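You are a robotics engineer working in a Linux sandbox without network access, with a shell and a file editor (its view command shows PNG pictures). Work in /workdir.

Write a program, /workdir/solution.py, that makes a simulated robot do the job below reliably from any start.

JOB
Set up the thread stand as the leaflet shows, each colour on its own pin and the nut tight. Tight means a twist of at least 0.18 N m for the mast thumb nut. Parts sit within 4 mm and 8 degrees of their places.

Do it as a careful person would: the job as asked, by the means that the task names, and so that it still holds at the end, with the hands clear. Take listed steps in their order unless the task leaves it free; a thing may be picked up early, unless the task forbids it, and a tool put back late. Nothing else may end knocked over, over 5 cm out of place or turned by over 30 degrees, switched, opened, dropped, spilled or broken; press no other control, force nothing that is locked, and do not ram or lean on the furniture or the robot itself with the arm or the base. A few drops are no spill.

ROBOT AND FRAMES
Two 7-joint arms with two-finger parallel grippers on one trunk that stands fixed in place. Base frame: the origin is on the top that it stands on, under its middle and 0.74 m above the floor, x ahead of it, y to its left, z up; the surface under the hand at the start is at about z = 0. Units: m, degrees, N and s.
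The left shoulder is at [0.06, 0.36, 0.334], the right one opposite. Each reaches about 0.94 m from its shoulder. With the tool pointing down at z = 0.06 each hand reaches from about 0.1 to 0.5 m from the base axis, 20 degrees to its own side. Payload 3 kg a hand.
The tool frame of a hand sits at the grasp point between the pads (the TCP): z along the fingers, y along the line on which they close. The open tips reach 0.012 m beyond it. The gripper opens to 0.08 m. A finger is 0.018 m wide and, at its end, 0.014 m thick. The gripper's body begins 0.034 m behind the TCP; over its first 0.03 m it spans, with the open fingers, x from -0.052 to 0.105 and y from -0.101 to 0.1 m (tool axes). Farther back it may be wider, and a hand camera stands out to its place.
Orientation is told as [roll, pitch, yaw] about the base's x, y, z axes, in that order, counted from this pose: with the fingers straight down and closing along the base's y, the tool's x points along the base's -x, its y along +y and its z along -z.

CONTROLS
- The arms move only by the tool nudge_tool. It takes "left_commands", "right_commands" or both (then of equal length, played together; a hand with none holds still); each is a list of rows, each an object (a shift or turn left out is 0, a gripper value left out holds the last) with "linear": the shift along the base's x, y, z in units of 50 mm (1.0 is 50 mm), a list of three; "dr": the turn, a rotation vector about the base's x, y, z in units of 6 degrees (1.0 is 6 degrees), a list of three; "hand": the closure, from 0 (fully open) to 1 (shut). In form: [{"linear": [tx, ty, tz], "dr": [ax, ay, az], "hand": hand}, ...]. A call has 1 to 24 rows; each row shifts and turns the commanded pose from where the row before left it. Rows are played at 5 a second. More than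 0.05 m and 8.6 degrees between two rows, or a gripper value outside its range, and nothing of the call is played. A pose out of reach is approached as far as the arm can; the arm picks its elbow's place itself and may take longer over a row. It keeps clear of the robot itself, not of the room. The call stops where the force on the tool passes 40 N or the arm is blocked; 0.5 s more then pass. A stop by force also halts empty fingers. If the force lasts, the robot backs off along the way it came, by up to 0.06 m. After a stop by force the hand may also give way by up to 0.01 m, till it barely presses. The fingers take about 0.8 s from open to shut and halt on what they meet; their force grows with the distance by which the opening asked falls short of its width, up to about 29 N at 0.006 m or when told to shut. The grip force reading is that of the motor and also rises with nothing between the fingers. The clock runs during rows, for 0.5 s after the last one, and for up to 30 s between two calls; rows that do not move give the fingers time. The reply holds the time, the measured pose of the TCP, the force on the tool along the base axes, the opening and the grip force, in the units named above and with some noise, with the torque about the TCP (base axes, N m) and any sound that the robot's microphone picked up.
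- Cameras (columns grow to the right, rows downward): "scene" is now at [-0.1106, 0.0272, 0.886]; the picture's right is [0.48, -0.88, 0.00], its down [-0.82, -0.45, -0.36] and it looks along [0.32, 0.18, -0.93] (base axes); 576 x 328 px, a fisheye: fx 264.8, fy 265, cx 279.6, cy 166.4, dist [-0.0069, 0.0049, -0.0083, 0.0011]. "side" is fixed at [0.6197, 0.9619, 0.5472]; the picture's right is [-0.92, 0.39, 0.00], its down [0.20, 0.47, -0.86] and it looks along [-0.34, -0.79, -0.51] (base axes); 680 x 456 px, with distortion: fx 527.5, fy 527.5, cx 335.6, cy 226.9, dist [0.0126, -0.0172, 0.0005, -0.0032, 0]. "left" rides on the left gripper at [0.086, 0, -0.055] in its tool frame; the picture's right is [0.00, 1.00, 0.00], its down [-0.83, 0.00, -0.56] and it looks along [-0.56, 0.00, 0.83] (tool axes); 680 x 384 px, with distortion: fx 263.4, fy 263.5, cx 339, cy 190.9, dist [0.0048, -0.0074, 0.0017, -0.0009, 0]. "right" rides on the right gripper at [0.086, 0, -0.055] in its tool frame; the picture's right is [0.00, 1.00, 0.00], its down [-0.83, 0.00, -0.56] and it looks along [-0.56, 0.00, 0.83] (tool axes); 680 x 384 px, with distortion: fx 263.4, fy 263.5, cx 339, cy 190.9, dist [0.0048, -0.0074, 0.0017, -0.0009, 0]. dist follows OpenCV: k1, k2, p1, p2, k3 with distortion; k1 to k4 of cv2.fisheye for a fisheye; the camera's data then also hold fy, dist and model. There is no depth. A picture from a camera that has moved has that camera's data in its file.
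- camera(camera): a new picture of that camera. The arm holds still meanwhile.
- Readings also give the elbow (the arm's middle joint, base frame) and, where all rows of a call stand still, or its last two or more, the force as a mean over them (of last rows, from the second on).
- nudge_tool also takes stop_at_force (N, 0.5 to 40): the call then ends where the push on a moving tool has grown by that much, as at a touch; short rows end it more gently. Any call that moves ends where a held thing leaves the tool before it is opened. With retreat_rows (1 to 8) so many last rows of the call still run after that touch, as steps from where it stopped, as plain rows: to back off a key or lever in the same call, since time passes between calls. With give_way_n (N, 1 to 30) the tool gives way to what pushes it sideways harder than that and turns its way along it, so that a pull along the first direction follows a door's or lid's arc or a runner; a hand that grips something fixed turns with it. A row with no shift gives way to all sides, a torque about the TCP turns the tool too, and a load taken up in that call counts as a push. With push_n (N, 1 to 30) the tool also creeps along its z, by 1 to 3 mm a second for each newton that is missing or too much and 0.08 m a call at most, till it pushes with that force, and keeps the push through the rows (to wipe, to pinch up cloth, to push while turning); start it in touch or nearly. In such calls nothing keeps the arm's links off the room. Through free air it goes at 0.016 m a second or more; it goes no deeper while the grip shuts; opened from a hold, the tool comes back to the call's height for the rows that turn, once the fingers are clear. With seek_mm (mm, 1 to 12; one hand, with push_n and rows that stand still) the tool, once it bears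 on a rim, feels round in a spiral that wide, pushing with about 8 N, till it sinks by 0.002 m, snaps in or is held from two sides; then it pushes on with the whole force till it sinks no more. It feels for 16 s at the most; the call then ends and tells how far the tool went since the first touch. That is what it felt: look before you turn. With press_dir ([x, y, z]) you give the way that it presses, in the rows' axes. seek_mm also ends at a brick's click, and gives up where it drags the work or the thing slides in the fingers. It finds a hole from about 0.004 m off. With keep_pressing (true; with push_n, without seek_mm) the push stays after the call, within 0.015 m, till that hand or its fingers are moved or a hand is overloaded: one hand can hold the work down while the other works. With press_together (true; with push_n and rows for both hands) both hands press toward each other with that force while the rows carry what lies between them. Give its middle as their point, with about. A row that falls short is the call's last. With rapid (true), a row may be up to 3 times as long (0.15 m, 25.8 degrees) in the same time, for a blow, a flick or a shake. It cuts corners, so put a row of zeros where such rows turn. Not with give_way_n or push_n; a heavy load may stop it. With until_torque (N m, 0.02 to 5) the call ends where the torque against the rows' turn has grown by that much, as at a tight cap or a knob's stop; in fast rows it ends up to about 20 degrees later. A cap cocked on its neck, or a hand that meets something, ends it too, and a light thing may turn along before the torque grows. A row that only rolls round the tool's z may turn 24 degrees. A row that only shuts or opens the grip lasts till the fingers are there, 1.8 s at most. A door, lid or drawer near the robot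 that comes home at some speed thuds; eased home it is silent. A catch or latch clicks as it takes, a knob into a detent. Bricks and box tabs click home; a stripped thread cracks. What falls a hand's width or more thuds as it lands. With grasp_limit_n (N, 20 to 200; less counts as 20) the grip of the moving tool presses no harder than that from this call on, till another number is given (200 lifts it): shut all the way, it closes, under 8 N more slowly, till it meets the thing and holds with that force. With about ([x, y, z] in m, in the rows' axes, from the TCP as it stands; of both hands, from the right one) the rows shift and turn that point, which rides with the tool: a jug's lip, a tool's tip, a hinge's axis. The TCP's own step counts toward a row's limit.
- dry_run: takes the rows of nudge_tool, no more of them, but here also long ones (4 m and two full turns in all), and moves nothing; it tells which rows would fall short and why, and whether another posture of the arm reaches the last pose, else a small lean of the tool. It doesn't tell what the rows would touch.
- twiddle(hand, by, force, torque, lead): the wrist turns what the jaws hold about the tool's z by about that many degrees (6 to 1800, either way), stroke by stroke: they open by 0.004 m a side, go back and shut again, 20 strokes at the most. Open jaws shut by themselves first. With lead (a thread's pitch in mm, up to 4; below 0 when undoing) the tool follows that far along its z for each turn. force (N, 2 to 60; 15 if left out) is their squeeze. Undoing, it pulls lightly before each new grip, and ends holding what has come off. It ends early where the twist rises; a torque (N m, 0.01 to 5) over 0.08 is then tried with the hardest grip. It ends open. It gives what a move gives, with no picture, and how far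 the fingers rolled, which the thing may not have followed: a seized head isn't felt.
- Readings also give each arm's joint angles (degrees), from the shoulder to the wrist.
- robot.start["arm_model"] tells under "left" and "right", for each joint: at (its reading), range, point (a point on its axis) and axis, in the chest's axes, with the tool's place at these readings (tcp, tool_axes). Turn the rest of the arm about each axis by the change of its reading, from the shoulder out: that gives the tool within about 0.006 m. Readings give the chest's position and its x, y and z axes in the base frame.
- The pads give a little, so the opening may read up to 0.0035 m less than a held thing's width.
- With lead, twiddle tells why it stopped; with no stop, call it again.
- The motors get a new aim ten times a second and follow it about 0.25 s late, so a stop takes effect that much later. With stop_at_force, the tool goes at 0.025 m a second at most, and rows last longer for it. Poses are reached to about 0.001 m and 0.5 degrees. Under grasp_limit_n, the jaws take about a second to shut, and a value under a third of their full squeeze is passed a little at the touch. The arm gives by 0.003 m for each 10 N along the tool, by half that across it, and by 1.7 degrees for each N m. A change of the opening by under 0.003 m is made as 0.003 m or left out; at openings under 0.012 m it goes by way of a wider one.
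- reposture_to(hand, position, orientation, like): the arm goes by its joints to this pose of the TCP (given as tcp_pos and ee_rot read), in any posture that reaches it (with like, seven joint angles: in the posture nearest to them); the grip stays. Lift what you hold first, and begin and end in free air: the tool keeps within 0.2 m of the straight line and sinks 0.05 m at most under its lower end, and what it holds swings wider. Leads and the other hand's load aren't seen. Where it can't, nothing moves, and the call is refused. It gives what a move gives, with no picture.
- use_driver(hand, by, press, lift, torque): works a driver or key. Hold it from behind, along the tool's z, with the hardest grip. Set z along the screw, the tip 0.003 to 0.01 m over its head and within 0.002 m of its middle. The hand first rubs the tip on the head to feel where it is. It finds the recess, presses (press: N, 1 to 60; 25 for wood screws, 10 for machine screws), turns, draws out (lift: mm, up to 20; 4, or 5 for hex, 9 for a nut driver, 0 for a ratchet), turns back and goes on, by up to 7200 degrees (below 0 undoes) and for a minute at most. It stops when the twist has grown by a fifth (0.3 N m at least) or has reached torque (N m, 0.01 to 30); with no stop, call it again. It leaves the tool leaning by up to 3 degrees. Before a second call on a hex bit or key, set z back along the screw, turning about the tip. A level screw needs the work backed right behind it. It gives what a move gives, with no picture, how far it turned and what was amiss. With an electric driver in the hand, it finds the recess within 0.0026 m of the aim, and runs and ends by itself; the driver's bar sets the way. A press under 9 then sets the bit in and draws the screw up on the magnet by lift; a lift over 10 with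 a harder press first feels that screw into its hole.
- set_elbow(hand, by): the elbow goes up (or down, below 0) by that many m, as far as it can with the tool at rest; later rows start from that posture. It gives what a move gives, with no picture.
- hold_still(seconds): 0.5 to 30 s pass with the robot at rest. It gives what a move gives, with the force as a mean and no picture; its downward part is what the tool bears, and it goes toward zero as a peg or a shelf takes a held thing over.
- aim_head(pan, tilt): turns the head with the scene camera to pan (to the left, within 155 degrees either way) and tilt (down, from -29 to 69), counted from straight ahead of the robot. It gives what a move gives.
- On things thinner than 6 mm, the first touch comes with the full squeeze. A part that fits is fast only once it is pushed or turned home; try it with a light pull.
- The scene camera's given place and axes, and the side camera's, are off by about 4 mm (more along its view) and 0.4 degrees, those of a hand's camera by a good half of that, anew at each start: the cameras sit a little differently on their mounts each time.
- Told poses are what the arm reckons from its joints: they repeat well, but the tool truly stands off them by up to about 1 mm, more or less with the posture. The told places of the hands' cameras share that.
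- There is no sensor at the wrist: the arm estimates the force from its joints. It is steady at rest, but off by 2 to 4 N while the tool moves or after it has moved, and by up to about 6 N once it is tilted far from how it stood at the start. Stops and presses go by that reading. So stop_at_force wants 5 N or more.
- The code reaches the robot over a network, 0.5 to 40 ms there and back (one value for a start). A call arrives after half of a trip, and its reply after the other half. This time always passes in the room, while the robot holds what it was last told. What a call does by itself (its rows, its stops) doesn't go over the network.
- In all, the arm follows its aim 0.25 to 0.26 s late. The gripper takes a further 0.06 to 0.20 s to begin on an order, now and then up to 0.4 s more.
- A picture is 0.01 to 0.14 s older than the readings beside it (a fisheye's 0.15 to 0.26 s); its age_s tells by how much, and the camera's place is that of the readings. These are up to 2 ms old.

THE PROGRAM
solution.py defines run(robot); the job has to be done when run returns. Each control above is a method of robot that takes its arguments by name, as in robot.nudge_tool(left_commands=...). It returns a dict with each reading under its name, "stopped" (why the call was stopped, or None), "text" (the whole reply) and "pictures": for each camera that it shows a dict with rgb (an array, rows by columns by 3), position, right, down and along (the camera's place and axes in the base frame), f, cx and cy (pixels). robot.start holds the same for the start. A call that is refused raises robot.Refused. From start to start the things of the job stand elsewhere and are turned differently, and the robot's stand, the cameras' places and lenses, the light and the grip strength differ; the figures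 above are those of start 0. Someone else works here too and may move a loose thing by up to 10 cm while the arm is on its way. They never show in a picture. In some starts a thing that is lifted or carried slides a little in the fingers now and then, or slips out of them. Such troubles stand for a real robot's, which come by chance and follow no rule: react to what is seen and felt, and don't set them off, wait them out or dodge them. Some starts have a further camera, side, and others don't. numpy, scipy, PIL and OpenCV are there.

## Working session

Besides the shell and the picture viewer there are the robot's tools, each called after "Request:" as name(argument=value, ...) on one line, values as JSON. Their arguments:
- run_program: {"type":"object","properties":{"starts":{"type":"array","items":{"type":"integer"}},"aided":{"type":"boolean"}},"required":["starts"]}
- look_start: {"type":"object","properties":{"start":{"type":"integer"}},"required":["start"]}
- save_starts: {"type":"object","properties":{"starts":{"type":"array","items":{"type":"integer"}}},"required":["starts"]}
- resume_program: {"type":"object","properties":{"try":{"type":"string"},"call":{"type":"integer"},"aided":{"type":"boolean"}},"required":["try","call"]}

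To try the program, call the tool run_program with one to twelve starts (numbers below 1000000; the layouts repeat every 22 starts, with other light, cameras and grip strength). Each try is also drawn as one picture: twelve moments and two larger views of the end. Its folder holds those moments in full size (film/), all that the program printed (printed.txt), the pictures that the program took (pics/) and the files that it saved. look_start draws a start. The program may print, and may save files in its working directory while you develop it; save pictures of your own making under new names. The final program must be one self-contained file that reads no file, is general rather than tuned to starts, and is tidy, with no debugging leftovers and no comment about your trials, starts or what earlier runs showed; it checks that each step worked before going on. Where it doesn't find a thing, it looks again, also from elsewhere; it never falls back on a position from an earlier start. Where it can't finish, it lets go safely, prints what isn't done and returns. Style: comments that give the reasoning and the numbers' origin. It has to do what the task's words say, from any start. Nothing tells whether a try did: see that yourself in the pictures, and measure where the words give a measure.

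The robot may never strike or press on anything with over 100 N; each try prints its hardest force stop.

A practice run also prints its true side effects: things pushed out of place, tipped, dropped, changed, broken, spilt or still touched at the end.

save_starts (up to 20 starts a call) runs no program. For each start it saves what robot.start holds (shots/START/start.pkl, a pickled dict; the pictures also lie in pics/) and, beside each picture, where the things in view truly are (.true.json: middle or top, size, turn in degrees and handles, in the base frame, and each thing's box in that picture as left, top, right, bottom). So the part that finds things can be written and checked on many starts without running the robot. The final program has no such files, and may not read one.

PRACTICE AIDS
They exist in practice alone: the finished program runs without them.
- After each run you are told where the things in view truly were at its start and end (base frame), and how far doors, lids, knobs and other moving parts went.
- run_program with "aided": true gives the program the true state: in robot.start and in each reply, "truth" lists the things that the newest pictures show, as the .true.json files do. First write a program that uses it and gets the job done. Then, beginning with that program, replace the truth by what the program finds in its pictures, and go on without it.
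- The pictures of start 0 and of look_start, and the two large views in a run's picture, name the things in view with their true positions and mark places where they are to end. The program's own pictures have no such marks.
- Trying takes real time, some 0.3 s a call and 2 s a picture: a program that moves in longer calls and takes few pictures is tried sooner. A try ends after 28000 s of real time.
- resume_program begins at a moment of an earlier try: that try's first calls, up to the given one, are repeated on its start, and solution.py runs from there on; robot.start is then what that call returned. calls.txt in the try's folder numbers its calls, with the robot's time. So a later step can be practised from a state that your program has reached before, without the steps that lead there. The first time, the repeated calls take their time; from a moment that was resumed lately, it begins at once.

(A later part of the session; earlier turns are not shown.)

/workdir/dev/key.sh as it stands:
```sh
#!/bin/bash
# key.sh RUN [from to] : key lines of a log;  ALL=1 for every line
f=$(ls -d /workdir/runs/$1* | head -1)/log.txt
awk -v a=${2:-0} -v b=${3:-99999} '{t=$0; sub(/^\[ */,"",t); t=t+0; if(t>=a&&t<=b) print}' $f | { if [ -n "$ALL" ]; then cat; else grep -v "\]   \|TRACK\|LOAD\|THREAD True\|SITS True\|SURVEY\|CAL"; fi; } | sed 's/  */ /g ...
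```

```bash
cd /workdir/dev; for s in 204 211; do echo == $s; grep -n "stopped\|blocked\|passe" ../runs/042_start$s/log.txt | grep -v "changed by as m\|rose to\|twidd" | sed 's/  */ /g' | cut -c1-260 | head; done; W=170 ./key.sh 042_start201 1150 1400
```

```text
== 204
782:[1253.0 203 c607 p120] nudge r 2.2s [ 361.2 -194.9 31.4] [ 0.2 -10. 113.2] F[-0.7 -0.1 -0.2] gap 16.7 stop_at_force=7 stopped in row 9 (right hand): the force on the tool passed its limit 
== 211
228:[ 350.2 98 c180 p43] nudge l 2.2s [413.2 109.3 99.4] [ 0. 0. -60.1] F[ 1.9 -1.6 1.3] gap 16.0 stop_at_force=7 stopped in row 7 (left hand): the held thing left the tool; the comman
229:[ 351.0 98 c181 p43] hold_ l 0.8s [413.2 109.1 102.1] [ 0. 0. -60.1] F[ 1.2 -0.4 2.2] gap 0.0 seconds=1.2 stopped (left hand): the force on the tool passed its limit at 52 N (t
[1176.7 192 c570 p116] >>> Once more: things have changed round a nut.
[1176.7 198 c570 p116] PLAN right nut [ 316. -435.2 12.1] tilt 87.8 yaw -91.9 s0.58 -> STAGE cost 11.0
[1183.6 198 c571 p116] >>> Once more: the right arm finds no way there.
[1183.6 204 c571 p116] PLAN right nut [ 316. -435.2 12.1] tilt 87.8 yaw -91.9 s0.58 -> STAGE cost 12.5
[1183.6 204 c571 p116] >>> Once more: the right arm finds no way there.
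[1183.6 210 c571 p116] PLAN right nut [ 316. -435.2 12.1] tilt 87.8 yaw -91.9 s0.58 -> STAGE cost 14.0
[1183.6 210 c571 p116] >>> Once more: the right arm finds no way there.
[1183.6 216 c571 p116] PLAN left nut [ 316. -435.2 12.1] tilt 87.8 yaw -91.9 s0.58 -> STAGE cost 14.7
[1222.0 216 c585 p116] REFUSED reposture_to left it found no way there; nothing moved [ 301.8 -371.5 163. ] q [-57. 42. -16. 93. 15. 21. 179.] rooms [315. 12. 51. 52.]
[1248.3 217 c594 p118] TOOK nut [ 303. -366.4 153.6] tilt 89.7 yaw -66.6 s0.73 gap 25.2 lean 113
[1273.3 220 c605 p119] PLAN right nut [ 372.7 -248.3 21.6] tilt 87.9 yaw 33.3 s0.73 -> STAGE cost 10.8
[1292.3 221 c615 p120] >>> Once more: things have changed round a nut.
[1292.3 224 c615 p120] PLAN right nut [ 374.7 -247.4 21.6] tilt 90.6 yaw -144.8 s0.78 -> STAGE cost 11.5
[1307.5 224 c621 p122] >>> Once more: the hand met something on its way down to a nut.
[1307.5 227 c621 p122] PLAN right nut [ 373.7 -247.9 19.5] tilt 90.1 yaw -149.0 s0.64 -> STAGE cost 13.5
[1334.5 228 c630 p124] TOOK nut [ 385.7 -238.4 157.8] tilt 88.8 yaw 32.0 s0.76 gap 25.2 lean 75
[1361.5 228 c642 p125] PLAN right nut [ 379.8 -244.2 9. ] tilt 0.0 yaw 149.8 s0.76 -> nut cost 3.0
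[1386.7 228 c652 p127] TOOK nut [ 379.7 -243.5 144.5] tilt 0.4 yaw 149.8 s0.77 gap 24.8 lean 0
```

```bash
cd /workdir/dev; wc -l src/*.py
```

```text
   136 src/1_geom.py
   180 src/2_shapes.py
   249 src/3_vision.py
   154 src/4_search.py
   133 src/5_arm.py
   255 src/6_room.py
   158 src/7_grips.py
   191 src/8_rig.py
   261 src/9a_watch.py
   431 src/9b_job.py
  2148 total
```

```bash
cd /workdir/dev; cat src/1_geom.py; sed -n 1,140p src/2_shapes.py
```

```text
"""Set up the thread stand as its leaflet shows.

The parts are known shapes. The hand cameras find them by matching those shapes
to the edges in the pictures; a model of the arms and of the workplace chooses
grips and paths that touch nothing else. Every part is looked at before it is
taken, in the hand before it is put on, and again after the hand has let go.

Lengths are in m and angles in rad, except in the drawings of the parts (mm)
and where a name or a comment says degrees. A pose is a 4 x 4 matrix.
"""
import re
from collections import Counter, namedtuple
from copy import copy
from itertools import product

import cv2
import numpy as np
from scipy.optimize import linear_sum_assignment
from scipy.sparse.csgraph import dijkstra
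from scipy.spatial.distance import cdist
from scipy.spatial.transform import Rotation

MM = 1e-3
DEG = np.pi / 180
UP = np.array([0.0, 0.0, 1.0])
HANDS = ('left', 'right')
TOOL_DOWN = np.diag([-1.0, 1.0, -1.0])  # the tool's axes at roll = pitch = yaw = 0


# ------------------------------------------------------------------ geometry

def turn(vector):
    return Rotation.from_rotvec(vector).as_matrix()


def turn_of(matrix):
    return Rotation.from_matrix(matrix).as_rotvec()


def about_y(angle):
    return turn([0, angle, 0])


def about_z(angle):
    return turn([0, 0, angle])


def pose(place=(0, 0, 0), axes=np.eye(3)):
    result = np.eye(4)
    result[:3, :3], result[:3, 3] = axes, place
    return result


def shifted(frame, shift):
    return pose(frame[:3, 3] + shift, frame[:3, :3])


def inverse(frame):
    return pose(-frame[:3, 3] @ frame[:3, :3], frame[:3, :3].T)


def carry(frame, points):
    """Points given in a frame (or in each of a stack of frames), seen from outside it."""
    return points @ np.swapaxes(frame[..., :3, :3], -1, -2) + frame[..., None, :3, 3]


def between(first, second, share):
    swing = turn_of(second[:3, :3] @ first[:3, :3].T)
    return pose(first[:3, 3] + share * (second[:3, 3] - first[:3, 3]),
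                turn(share * swing) @ first[:3, :3])


def distance(first, second):
    return np.linalg.norm(first[:3, 3] - second[:3, 3])


def angle_between(first, second):
    return np.arccos(np.clip(first @ second, -1, 1))


def tilt(frame):
    return angle_between(frame[:3, 2], UP)


def unit(vectors):
    return vectors / (np.linalg.norm(vectors, axis=-1, keepdims=True) + 1e-12)


def ramp(value, low, high):
    return np.clip((value - low) / (high - low), 0, 1)


# A solid is a convex body: rows (n, d) of planes, with n . x + d < 0 inside. All
# have as many planes, so that one product tests points against many of them.
SIDES = 16
NO_SOLIDS = np.zeros((0, SIDES + 2, 4))


def frustum(r0, z0, r1, z1, at=(0, 0)):
    angles = np.arange(SIDES) * 2 * np.pi / SIDES
    inset = np.cos(np.pi / SIDES)  # inscribed, so that it never hides its own outline
    slope = inset * (r1 - r0) / (z1 - z0)
    normals = np.c_[np.cos(angles), np.sin(angles), np.full(SIDES, -slope)]
    sides = np.c_[normals, slope * z0 - inset * r0 - normals[:, :2] @ at] / np.hypot(1, slope)
    return np.r_[sides, [[0, 0, 1, -z1], [0, 0, -1, z0]]]


def box(low, high):
    planes = np.r_[np.c_[np.eye(3), -np.array(high)], np.c_[-np.eye(3), low]]
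    return np.resize(planes, (SIDES + 2, 4))


def placed(solids, frame):
    return np.asarray(solids) @ inverse(frame)


def plane_distances(points, solids):
    flat = solids.reshape(-1, 4)
    return (points @ flat[:, :3].T + flat[:, 3]).reshape(len(points), len(solids), SIDES + 2)


def inside(points, solids):
    return (plane_distances(points, solids).max(axis=2) <= 0).any(axis=1)


def hidden(points, eye, solids):
    """Which points have a solid between them and the eye."""
    near, far = plane_distances(points, solids), plane_distances(eye[None], solids)
    near = near + 0.3 * MM  # a point on a solid's surface is not inside it
    with np.errstate(divide='ignore', invalid='ignore'):
        crossing = near / (near - far)
    enters = np.where(far < near, crossing, 0).max(axis=2)
    leaves = np.where(far > near, crossing, 1).min(axis=2)
    return (enters < leaves).any(axis=1)


# -------------------------------------------------------------------- shapes

class Shape:
    """The drawing of a part, in mm, standing on z = 0 as it does on the stand.

    It gives the edges that a camera sees, solids that hide or block things,
    spots where the part shows its colour, and points that outline its bulk.
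    """

    def __init__(self, name, colour):
        self.name, self.colour = name, colour
        self.points, self.tangents = np.zeros((0, 3)), np.zeros((0, 3))
        self.spots, self.bulk = np.zeros((0, 3)), np.zeros((0, 3))
        self.rounds, self.solids = [], []

    @property
    def height(self):
        return self.bulk[:, 2].max()

    @property
    def radius(self):
        return np.hypot(*self.bulk[:, :2].T).max()

    @staticmethod
    def circle(radius, z, at=(0, 0), count=None):
        count = count or int(np.clip(radius * 1.6, 10, 36))
        angles = np.arange(count) * 2 * np.pi / count
        out = np.c_[np.cos(angles), np.sin(angles), np.zeros(count)]
        return (radius * out + [*at, z]) * MM, np.cross(UP, out)

    def add(self, points, tangents):
        self.points, self.tangents = np.r_[self.points, points], np.r_[self.tangents, tangents]
        return self

    def ring(self, radius, z, at=(0, 0)):
        return self.add(*self.circle(radius, z, at))

    def line(self, start, end):
        span = np.subtract(end, start)
        count = int(np.clip(np.linalg.norm(span) / 7, 5, 12))  # short edges tell where a long part ends
        shares = (np.arange(count)[:, None] + 1) / (count + 1)  # corners are blurred: left out
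        return self.add((start + shares * span) * MM, np.tile(unit(span), (count, 1)))

    @staticmethod
    def corners(half_x, half_y, z, at=(0, 0), degrees=0):
        flat = np.array([[1, 1, 0], [-1, 1, 0], [-1, -1, 0], [1, -1, 0]]) * [half_x, half_y, 0]
        return flat @ about_z(degrees * DEG).T + [*at, z]

    def oblong(self, *size, **where):
        corners = self.corners(*size, **where)
        for start, end in zip(corners, np.roll(corners, 1, axis=0)):
            self.line(start, end)
        return self

    def round(self, r0, z0, r1, z1, at=(0, 0), rims=(0, 1)):
        self.rounds.append(np.array([r0, z0, r1, z1, *at]) * MM)
        self.solids.append(frustum(r0 * MM, z0 * MM, r1 * MM, z1 * MM, np.array(at) * MM))
        for share in np.linspace(0, 1, 2 + int((z1 - z0) / 12)):
            radius = r0 + share * (r1 - r0)
            self.bulk = np.r_[self.bulk, self.circle(radius, z0 + share * (z1 - z0), at, 12)[0]]
        for rim in rims:
            self.ring(*((r0, z0), (r1, z1))[rim], at)
        return self

    def block(self, half_x, half_y, z0, z1, degrees=0, rims=(0, 1)):
        solid = box(np.array([-half_x, -half_y, z0]) * MM, np.array([half_x, half_y, z1]) * MM)
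        self.solids.append(placed(solid, pose(axes=about_z(degrees * DEG))))
        for z in np.linspace(z0, z1, 2 + int((z1 - z0) / 12)):
            for reach in np.linspace(half_x, 0, 1 + int(half_x / 12), endpoint=False):
                self.bulk = np.r_[self.bulk, self.corners(reach, half_y, z, degrees=degrees) * MM]
        if z1 - z0 > 10:
            for foot in self.corners(half_x, half_y, z0, degrees=degrees):
                self.line(foot, foot + [0, 0, z1 - z0])
        for rim in rims:
            self.oblong(half_x, half_y, (z0, z1)[rim], degrees=degrees)
        return self

    def paint(self, *circles):
        self.spots = np.concatenate([self.spots] + [self.circle(*c, count=8)[0] for c in circles])
        return self

    def squeezed(self, width, across):
        """The drawing of a soft part that is narrowed to a width (m) in a direction."""
        shape, warp = copy(self), np.eye(3) - np.outer(across, across) * (1 - width / np.ptp(self.points @ across))
        shape.points, shape.tangents, shape.spots = self.points @ warp, unit(self.tangents @ warp), self.spots @ warp
        shape.rounds, shape.solids = [], [solid @ np.linalg.inv(pose(axes=warp)) for solid in self.solids]
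        return shape

    def edges(self, eye):
        """Points and tangents of the creases, and of the round bodies' outlines from the eye."""
        points, tangents = [self.points], [self.tangents]
        for r0, z0, r1, z1, x, y in self.rounds:
            level = r0 + (r1 - r0) * (eye[2] - z0) / (z1 - z0)  # the radius at the eye's height
            away = np.hypot(eye[0] - x, eye[1] - y)
            if abs(level) >= away or z1 - z0 < 8 * MM:
                continue
            count = int(np.clip((z1 - z0) / (5 * MM), 2, 14))
            shares = (np.arange(count)[:, None] + 1) / (count + 1)
            for side in (-1, 1):
                angle = np.arctan2(eye[1] - y, eye[0] - x) + side * np.arccos(level / away)
                out = np.array([np.cos(angle), np.sin(angle), 0])
                span = (r1 - r0) * out + (z1 - z0) * UP
                points.append(r0 * out + [x, y, z0] + shares * span)
                tangents.append(np.tile(unit(span), (count, 1)))
        return np.concatenate(points), np.concatenate(tangents)


# The sizes were measured on the parts, by fitting these drawings to close pictures.
PIN_PITCH, PIN_TOP, PLATE_TOP = 58, 90, 14
LABEL_X = -83  # the base's x runs from its FRONT label to its back


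def draw_base():
    shape = Shape('base', 'red').oblong(13, 27, PLATE_TOP, at=(LABEL_X, 0))
    shape.spots = np.concatenate([Shape.corners(9.5, y, PLATE_TOP, at=(LABEL_X, 0)) for y in (8, 22)]) * MM
    shape.solids.append(box([-0.099, -0.099, 0], [0.099, 0.099, 12.5 * MM]))
    shape.block(13.3, 13.3, PLATE_TOP, 44, degrees=45, rims=(0,))  # the mast's socket
    shape.oblong(13.3, 13.3, 45.8, degrees=45).oblong(7.25, 7.25, 42.7, degrees=45)
    for quarter in range(4):
        axes = about_z(quarter * np.pi / 2)
        shape.line(axes @ [99.3, -69, 13], axes @ [99.3, 69, 13])
        points, tangents = Shape.circle(30.3, 13, (69, 69), 20)
        shape.add(points[1:5] @ axes.T, tangents[1:5] @ axes.T)
        shape.round(3, PLATE_TOP, 3, PIN_TOP - 2, (axes @ [PIN_PITCH, PIN_PITCH, 0])[:2], rims=())
    return shape


def draw_mast():
    shape = Shape('mast', None).block(6.8, 6.8, 0, 176.3).block(4.9, 4.9, 176.3, 203.3, rims=(1,))
    return shape.round(2.9, 203.3, 2.9, 220, rims=())


def draw_arm():
    shape = Shape('guide arm', 'dark').block(93.5, 9.9, 0, 6.2, rims=(1,)).oblong(5.3, 5.3, 6.2)
    for x in (-82, 82):  # the eyelets
        shape.ring(6.1, 6.5, (x, 0)).ring(2.7, 6.5, (x, 0))
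    return shape.paint((5, 6.2, (-60, 0)), (5, 6.2, (60, 0)))


BASE, MAST, ARM = draw_base(), draw_mast(), draw_arm()
```

```bash
cd /workdir/dev; ./key.sh 042_start204 740 830 | cut -c1-220; echo ------; ./key.sh 042_start211 205 245 | cut -c1-220
```

```text
[ 760.6 133 c378 p81] TOOK cone [443.7 197.4 68.1] tilt 0.2 yaw 0.1 s0.66 gap 46.7 lean 0
[ 792.2 144 c395 p84] PLAN left cone [356.8 172.5 8.8] tilt 0.2 yaw 0.4 s0.90 -> green cone cost 4.5
[ 818.2 144 c405 p86] TOOK cone [356.6 172.6 70. ] tilt 0.1 yaw 0.1 s0.88 gap 47.5 lean 0
------
[ 214.9 85 c125 p34] PLAN right pad [ 253. -111.1 8.6] tilt 0.0 yaw -0.3 s0.83 -> pad for white cost 3.5
```

```bash
cd /workdir/dev; cat src/9b_job.py
```

```text
# ------------------------------------------------------------------- the job

HOVER = 0.012  # a part is aimed from this far over its pin
# Where to try, in units of a seat's play along the tool's x and y. The camera judges x worst.
MISSES = np.array([(0, 0), (1, 0), (-1, 0), (0, 1), (0, -1), (2, 0), (-2, 0)])
DODGES = 0.7 * np.array([(1, 0), (-1, 0), (0, 1), (0, -1), (1, 1), (-1, -1), (1, -1), (-1, 1)])
SHORT = 7 * MM  # a part may stop so far short on its pin: the fingertips reach 4 mm below a guide arm
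STARTED = 5 * MM  # the nut is on its thread once it is so far down the stud
LET_FALL = 6 * MM  # the most that a part is let fall onto the table
BRUSH = 4 * MM  # the step by which the room asked for is lessened, where there is no other way
HAND_SPAN = 0.17  # a part further off than this is in no hand's way
GOOD_ENOUGH = 3.3  # the cost of a plan that needs no bettering
TWIST, LEAST_TWIST = 0.3, 0.22  # N m: asked for, and accepted; the job wants 0.18

Plan = namedtuple('Plan', 'cost way hand part width takes seat goals tips')


class Unfinished(Exception):
    """The job can't go on."""


class Job(Watch):
    def __init__(self, robot):
        super().__init__(robot)
        self.tried = Counter()  # a way that has failed gives way to others
        self.origin = None  # where the load was taken from
        self.tight = False

    # ---- choosing what to do

    def effort(self, hand, part, options, cloud, level=0.0):
        """The cost of this hand's best stance for one of the options; infinite if it has none."""
        idle = other_hand(hand)
        planner = Planner(self.world, hand, self.parked.get(idle, self.posture(idle)), part)
        stances = planner.stances(options, cloud, level, enough=1)
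        return stances[0][0] if stances else np.inf

    def can_take(self, part, holds):
        takes = [take for _, _, width, tools in holds for take in pick_options(self.world, part, tools, width)]
        return any(self.effort(hand, part, takes, hand_points(0.08)[::5]) < np.inf for hand in HANDS)

    def best_plan(self, part, holds, seat, goals, tips=(0,), to_beat=np.inf):
        """The cheapest way to take the part in one of the holds and put it at one of the goal poses."""
        best, (drop, level) = None, (seat.drop, goals[0][2, 3] + seat.entry) if seat else (LET_FALL, 0)
        for cost, hold, width, tools in holds:
            if cost + 1 > to_beat:
                break
            takes = pick_options(self.world, part, tools, width)
            puts = takes and place_options(self.world, part, goals, hold, width, drop, tips)
            cloud = np.r_[hand_points(width)[::5], carry(inverse(hold), part.shape.bulk)]
            for hand in HANDS if puts else ():
                way = part.shape, *np.round(part.middle[:2] / 0.04), hand, round(cost, 2), hold[0, 2] > 0, width
                if self.tried[way] > 1 + self.world.brush / BRUSH:  # other means come before a third try
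                    continue
                across = ramp(part.middle[1] * (1 if hand == 'right' else -1), 0.05, 0.35)  # into the other arm's half
                total = cost + 1.5 * self.tried[way] + 0.3 * (hand != self.hand) + 3 * across
                if total < to_beat:
                    total += self.effort(hand, part, takes, cloud)
                if total < to_beat:
                    total += self.effort(hand, part, puts, cloud, level)
                if total < to_beat:
                    best, to_beat = Plan(total, way, hand, part, width, takes, seat, goals, tips), total
        return best

    def poses_on(self, seat):
        return [self.place_of(seat) @ spin for spin in spins(SPINS.get(seat.shape, 36))]

    def direct_plan(self, part, seat, to_beat=np.inf):
        holds = grips(part)
        if seat.shape is NUT:  # it is turned about the tool's own axis
            holds = [grip for grip in holds if grip[1][2, 2] < -0.999]
        return self.best_plan(part, holds, seat, self.poses_on(seat), to_beat=to_beat)

    def pairs(self, seats):
        """Which loose parts may go to which of these seats."""
        parts = self.loose(seats[0].shape)
        if seats[0].shape is not CONE:
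            return [(part, seats[0]) for part in parts]
        which, where = linear_sum_assignment([[thread_misfit(part, seat.name) for seat in seats] for part in parts])
        return [(parts[index], seats[other]) for index, other in zip(which, where)]

    def choose(self, seats):
        """The easiest part first: that clears the way for the others. If there is no other way, the
        hand may brush the bin or the dish, which are light and give way by those few mm; and at the
        bottom of a move, it is left to the controller how near the robot's own parts it may come."""
        pairs, best = self.pairs(seats), None
        for self.world.brush in np.arange(4) * BRUSH:
            for part, seat in pairs:
                best = self.direct_plan(part, seat, best.cost if best else np.inf) or best
                if best and best.cost < GOOD_ENOUGH:
                    break
            for detour, (part, seat) in product((self.staging_plan, self.clearing_plan), pairs):
                best = best or detour(part, seat)
            if best:
                return best
        # The least sure one may lie otherwise than it seemed to: it is sought anew.
        self.world.forget(min((part for part, _ in pairs), key=lambda part: part.score))
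        self.tried[seats[0].shape] += 1
        raise (Mishap if self.tried[seats[0].shape] < 4 else Unfinished)(f'no way is found to take a {seats[0].shape.name}')

    def free_spots(self, part):
        """Places on the mast's board or on the bare table beside it, the roomiest first."""
        base, board = self.known(BASE)[0], self.world.floors[1:]
        spots = np.array([(x, y, 0.0) for x in np.arange(0.2, 0.53, 0.02)
                          for y in np.arange(self.world.rest.pose[1, 3] - 0.08, base.pose[1, 3] + 0.05, 0.02)])
        off_board = plane_distances(spots, board)[:, 0, [0, 1, 3, 4]].max(axis=1)
        spots[:, 2] = np.where(off_board < 0, BOARD_TOP, 0)
        spots = spots[abs(off_board) > part.shape.radius + 0.01]
        room = plane_distances(spots + UP * 4 * MM, self.world.obstacles(part)).max(axis=2).min(axis=1)
        off_shoulder = cdist(spots[:, :2], [arm.shoulder[:2] for arm in self.world.arms.values()]).min(axis=1)
        cramped = ramp(off_shoulder, 0.34, 0.31)  # there the elbow can't fold enough for a hand that points down
        order = np.argsort(-np.minimum(room, 0.1) + 0.1 * np.hypot(spots[:, 0] - 0.38, spots[:, 1]) + 0.05 * cramped)
        chosen = []
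        for spot in spots[order][room[order] > part.shape.radius + 0.015]:
            if all(np.linalg.norm(spot - other) > 0.05 for other in chosen):
                chosen.append(spot)
        return chosen[:6]

    def righting_plan(self, part, spot):
        """Stand the part up at the spot; or, from its head, lay it on its side there."""
        if tilt(part.pose) > 150 * DEG and part.shape in FALLEN:
            sides = [shifted(side, spot) for side in resting_poses(part.shape, FALLEN[part.shape][:1])]
            return self.best_plan(part, grips(part), None, [side @ spin for side in sides[::2] for spin in spins(2)])
        return self.best_plan(part, grips(part), None, standing_poses(spot), TIPS.get(part.shape, (0,)))

    def staging_plan(self, part, seat):
        """A part that no one grip brings to its seat is first put down where one does. If it
        can't be stood up at once, it is laid in the open, facing a way from which it can."""
        def cost_from(frame, planner, aim):
            real, part.pose = part.pose, frame
            onward, part.pose = planner(part, aim), real
            return onward.cost if onward else np.inf

        holds = [grip for grip in any_grips(part) if pick_options(self.world, part, grip[3], grip[2])]
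        if not self.can_take(part, grips(part) + holds):
            return None
        spots = []
        for spot in self.free_spots(part):
            if cost_from(pose(spot), self.direct_plan, seat) < np.inf:
                spots.append(spot)
                plan = self.righting_plan(part, spot)
                if plan:
                    return plan
        for spot in spots if holds else ():
            goals = lying_poses(self.world, part, spot)
            costs = np.array([cost_from(goal, self.righting_plan, spot) for goal in goals])
            plan = costs.min(initial=np.inf) < np.inf and self.best_plan(part, holds, None, goals[costs < costs.min() + 2])
            if plan:
                return plan
        return None

    def clearing_plan(self, part, seat):
        """If it is loose neighbours that keep the hand from the part, the nearest is moved away."""
        others = [other for shape in (NUT, SPACER, HOLDER, PAD, CONE) for other in self.loose(shape)
                  if other is not part and distance(other.pose, part.pose) < HAND_SPAN]
        everything, self.world.parts = self.world.parts, [known for known in self.world.parts if known not in others]
        would_help = others and (self.direct_plan(part, seat) or self.staging_plan(part, seat))
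        self.world.parts = everything
        for other in sorted(others, key=lambda other: distance(other.pose, part.pose)) if would_help else ():
            for spot in self.free_spots(other):
                plan = np.linalg.norm(spot - part.middle) > HAND_SPAN + 0.02 and self.righting_plan(other, spot)
                if plan:
                    return plan
        return None

    # ---- taking and putting

    def take(self, plan):
        """Look from the station and again from just over the part, so that a part that is being
        moved shows as two pictures that disagree; then grip it and lift it."""
        part, planned = plan.part, plan.part.pose
        top = carry(planned, part.shape.bulk)[:, 2].max()
        self.use(plan.hand)
        self.width = plan.width
        self.release()
        hold = inverse(planned) @ self.approach(plan.takes, level=top)
        views, above = [], self.tool
        for last in (False, True):
            if not views or not inside(carry(self.tool, LENS[None]), self.world.cloths)[0]:
                views.append(self.look())
                self.watch(views[-1])
            others = self.in_view(part)
            if distance(part.pose, planned) < 6 * MM:
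                settle(part, views, others, self.world)
            moved = distance(part.pose, planned) > 6 * MM or angle_between(part.pose[:3, 2], planned[:3, 2]) > 6 * DEG
            newest, shown = support(part, views[-1:], others, slack=2)
            if part.score < (FOUND if moved else GONE) or (shown > 0.3 and newest < GONE / 2):
                self.world.forget(part)
                raise Mishap(f'a {part.shape.name} is not where it was')
            tool = part.pose @ hold  # a part that tilts a little more than it seemed to may take the hand too low
            tool = shifted(tool, UP * max(0, 1.5 * MM - room_left(carry(tool[None], self.cloud), self.world.floors)[0]))
            room = room_left(carry(leg(self.tool, tool, 0.015), self.cloud), self.world.obstacles(part)).min()
            if moved or room < 0:
                raise Mishap(f'things have changed round a {part.shape.name}')
            goal = tool if last else between(tool, above, ramp(top + 0.024, tool[2, 3], above[2, 3]))
            if not self.feel_to(goal) and distance(self.tool, goal) > 3 * MM:
                raise Mishap(f'the hand met something on its way down to a {part.shape.name}')
        self.set_gap(0)
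        if abs(self.gap - plan.width) > 0.25 * plan.width + 3 * MM:
            self.release()
            raise Mishap(f'the jaws did not get hold of a {part.shape.name}')
        self.grasp = self.hold = centred(part.shape, inverse(part.pose) @ self.tool)
        self.load, self.origin = part, part.pose
        if not self.feel_to(shifted(self.tool, above[:3, 3] - tool[:3, 3]), force=20):
            self.feel_to(tool)
            self.release()
            raise Mishap(f'the {part.shape.name} does not come free')

    def put_down(self, goals, tips):
        part = self.load
        tool = self.approach(place_options(self.world, part, goals, self.hold, self.width, LET_FALL, tips))
        view = self.look()
        view.screens = np.r_[view.screens, part.solids()]
        self.watch(view)
        if room_left(carry(leg(self.tool, tool, 0.015), self.cloud), self.world.obstacles(part)).min() < 0:
            raise Mishap('the spot is no longer free')
        self.feel_to(shifted(tool, UP * 0.015))
        self.feel_to(shifted(tool, -UP * 2 * MM), 2 * MM)
        self.release()
        if tilt(part.pose) < 30 * DEG:  # it falls square onto its foot
            part.pose = levelled(part.pose)
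        part.pose = shifted(part.pose, UP * (lowest(Part(part.shape, goals[0])) + SAG - lowest(part)))
        self.feel_to(shifted(self.tool, UP * 0.03))

    def aimed(self, seat, end, height, miss=(0, 0)):
        """The tool pose that holds the load at a height over its seat; end tells how it is turned."""
        tool = self.carrier(seat).pose @ at_height(end, seat.local[2, 3] + height) @ self.hold
        across = tool[:3, 1] * [1, 1, 0]
        return shifted(tool, seat.play * (miss[0] * np.cross(UP, across) + miss[1] * across))

    def look_from_aside(self, seat):
        """The load hides its pin, so the first picture is taken from a step aside. The mast's top
        is too small to tell its distance by one picture: it is seen from either side."""
        here, solids, views = self.tool, self.world.obstacles(self.load), []
        for steps in [(0.04, 0.02), (-0.04, -0.02)] if seat.carrier is MAST else [(0.03, -0.03, 0.015, -0.015)]:
            asides = [shifted(here, here[:3, 1] * [1, 1, 0] * step) for step in (*steps, 0)]
            room = room_left(carry(np.array(asides), self.cloud), solids)
            self.feel_to(asides[np.minimum(room, 0.01).argmax()])
            views.append(self.look_at_load())
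        self.watch(views[-1])
        self.track(seat, views)
        self.feel_to(here)
        return views

    def aim(self, seat, end, asides):
        """Hover over the pin till a picture shows load and pin in line."""
        for _ in range(4):
            hover = self.aimed(seat, end, seat.entry + HOVER)
            if np.linalg.norm((hover - self.tool)[:2, 3]) > 0.015:
                raise Mishap(f'the seat of the {seat.name} has moved')
            if not self.feel_to(at_height(hover, max(hover[2, 3], self.tool[2, 3]))) or not self.feel_to(hover):
                raise Mishap(f'the {seat.name} met something over its seat')
            self.track(seat, [*asides, self.look_at_load()])
            if distance(self.aimed(seat, end, seat.entry + HOVER), self.tool) < 2 * MM:
                return
        raise Mishap(f'the {seat.name} does not come to rest over its seat')

    def height_over(self, seat):
        return (inverse(self.place_of(seat)) @ self.load.pose)[2, 3]

    def lower(self, seat, height, step, **options):
        """Go along the seat's axis till the load is at this height over it."""
        shift = self.place_of(seat)[:3, 2] * (height - self.height_over(seat))
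        self.move(leg(self.tool, shifted(self.tool, shift), step), **options)

    def thread(self, seat, end, miss):
        """Lower the load onto its pin, as far as the hand can follow. False if it has met the rim instead."""
        self.feel_to(self.aimed(seat, end, seat.entry + 3 * MM, miss))
        self.lower(seat, seat.entry - 5 * MM, 2 * MM, stop_at_force=TOUCH)
        if seat.shape is NUT:
            return self.start_thread(seat)
        least = end[2, 3] - seat.local[2, 3]
        for options in [{'stop_at_force': TOUCH}] + [{'stop_at_force': 12, 'give_way_n': 3}] * 3:  # if it binds, the pin guides the hand
            before = self.height_over(seat)
            if least + SHORT < before < seat.entry - 2 * MM:
                self.lower(seat, least + MM, GENTLE, **options)
            if 'give_way_n' in options and self.height_over(seat) > before - 2 * MM:
                break
        enough = max(least, seat.drop) + SHORT
        for dodge in DODGES if seat.carrier is MAST else ():  # it may have passed the stud and stand on the tenon
            if enough < self.height_over(seat) < seat.entry - 5 * MM:
                self.feel_to(self.aimed(seat, end, self.height_over(seat) + 2 * MM, miss + dodge))
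                self.lower(seat, least + MM, GENTLE, stop_at_force=TOUCH)
        return self.height_over(seat) < enough

    def start_thread(self, seat):
        """A light push while it turns centres the nut on the stud's tip and starts the thread."""
        spare = self.world.arms[self.hand].limits[1, 6] - self.posture(self.hand)[6] - 15 * DEG
        rows = int(np.clip(spare / (12 * DEG), 1, 20))
        self.nudge([{'dr': [0, 0, -2]}] * rows, push_n=5)
        if self.height_over(seat) < seat.entry - STARTED:
            return True
        self.lower(seat, seat.entry + HOVER, 0.01, stop_at_force=TOUCH)
        self.nudge([{'dr': [0, 0, 2]}] * rows)
        return False

    def bring(self, seat):
        """Take the load to its seat and lower it on."""
        part = self.load
        options = place_options(self.world, part, self.poses_on(seat), self.hold, self.width, seat.drop)
        wound_back = (lambda posture: posture[6]) if seat.shape is NUT else None
        tool = self.approach(options, level=self.place_of(seat)[2, 3] + seat.entry, extra_cost=wound_back)
        end = inverse(self.carrier(seat).pose) @ tool @ inverse(self.hold)
        asides = self.look_from_aside(seat)
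        for miss in MISSES:
            self.aim(seat, end, asides)
            if self.thread(seat, end, miss):
                return
            print(f'The {seat.name} has met the rim of its seat.')
        self.feel_to(shifted(self.tool, UP * HOVER))
        raise Mishap(f'the {seat.name} does not go on')

    def put_on(self, seat):
        part = self.load
        try:
            self.bring(seat)
        except Mishap as mishap:
            if self.load or np.linalg.norm((part.pose - self.place_of(seat))[:2, 3]) > 0.008 or seat.shape is NUT:
                raise
            print(f'It may have fallen into place: {mishap}.')
            self.world.parts.append(self.world.lost.pop(part.shape))
        self.release()
        seat.part = part
        if seat.shape is NUT:
            self.tighten(seat)
        self.check(seat)

    def tighten(self, seat):
        """Run the nut down stroke by stroke, with the tool on the stud's axis, up to the twist."""
        place = self.place_of(seat)
        height = (inverse(place) @ seat.part.pose)[2, 3] + GRIPS[NUT][0][0] * MM
        self.feel_to(pose(place[:3, 3] + height * place[:3, 2], self.tool[:3, :3]))
        for _ in range(8):  # a call makes about 2.5 turns, and the stud has 6 left
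            stopped = self.call('twiddle', hand=self.hand, by=1800, lead=1.0, torque=TWIST) or ''
            slipping = re.search(r'at about ([0-9.]+) N m', stopped)
            self.tight = 'rose to the torque' in stopped or bool(slipping) and float(slipping[1]) >= LEAST_TWIST
            if self.tight or 'nothing' in stopped:
                break
        self.set_gap(0.05)

    def check(self, seat):
        """Draw the hand off and see that the part is home; if not, it counts as loose again."""
        part, place = seat.part, self.place_of(seat)
        part.pose = place
        top = place[2, 3] + max(seat.entry, part.shape.height)
        self.feel_to(at_height(self.tool, max(self.tool[2, 3], top + 0.024)), force=12)
        views = [self.look()]
        self.track(seat, views)
        if not self.sits(seat, views):
            views += self.views_round(place[:3, 3], 0.22)
            self.track(seat, views)
            if not self.sits(seat, views):
                seat.part = None
                if seat.shape is NUT and (self.tight or distance(part.pose, place) < seat.entry - STARTED):
                    raise Unfinished('the nut has stuck on its thread')  # a pull at it would draw the mast out
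                if part.score < FOUND:
                    self.world.forget(part)
                raise Mishap(f'the {seat.name} is not home')

    # ---- the whole

    def set_aside(self):
        """Put the load down on a free spot, standing if the grip allows it or else as it hangs; or back."""
        part = self.load
        spots = self.free_spots(part)
        for goals, tips in ([(standing_poses(spot), TIPS.get(part.shape, (0,))) for spot in spots]
                            + [(lying_poses(self.world, part, spot), (0,)) for spot in spots] + [([self.origin], (0,))]):
            try:
                self.put_down(goals, tips)
            except Mishap as mishap:
                print(f'Elsewhere: {mishap}.')
            if not self.load:
                return
        raise Unfinished(f'there is nowhere to put the {part.shape.name}')

    def deliver(self, plan):
        for tries_left in (2, 1, 0):
            try:
                return self.put_on(plan.seat) if plan.seat else self.put_down(plan.goals, plan.tips)
            except Mishap as mishap:
                if not self.load or not tries_left:
                    raise
                print(f'Once more: {mishap}.')
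        return None

    def do_step(self, seats):
        for _ in range(10 + 4 * len(seats)):
            wanting = [seat for seat in seats if seat.part is None]
            if not wanting:
                return
            try:
                self.world.margins[:] = MARGINS
                if self.astray:
                    self.hunt_stand()
                shape = wanting[0].shape
                self.hunt(shape, len(wanting) if shape is CONE else 1)  # the colours are told apart by comparing them
                plan = self.choose(wanting)
                self.tried[plan.way] += 1
                self.take(plan)
                self.deliver(plan)
            except Mishap as mishap:
                print(f'Once more: {mishap}.')
                if self.load:
                    self.set_aside()
        if any(seat.part is None for seat in seats):
            raise Unfinished('the tries are used up')

    def do(self):
        self.survey()
        for seats in self.steps:
            self.do_step(seats)

    def finish(self):
        """Let go of any load, get both hands clear, and say what isn't done."""
        for action in (self.set_aside, self.park):
            try:
                if self.load or action == self.park:
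                    action()
            except (Unfinished, Mishap) as reason:
                print(f'At the end: {reason}.')
        left = [seat.name for seat in self.seats if seat.part is None] + ['tightening the nut'] * (not self.tight)
        print(f'Not done: {", ".join(left)}.' if left else 'The thread stand is set up, and its nut is tight.')


def run(robot):
    job = Job(robot)
    try:
        job.do()
    except (Unfinished, Mishap) as reason:
        print(f'Stopping: {reason}.')
    job.finish()
```

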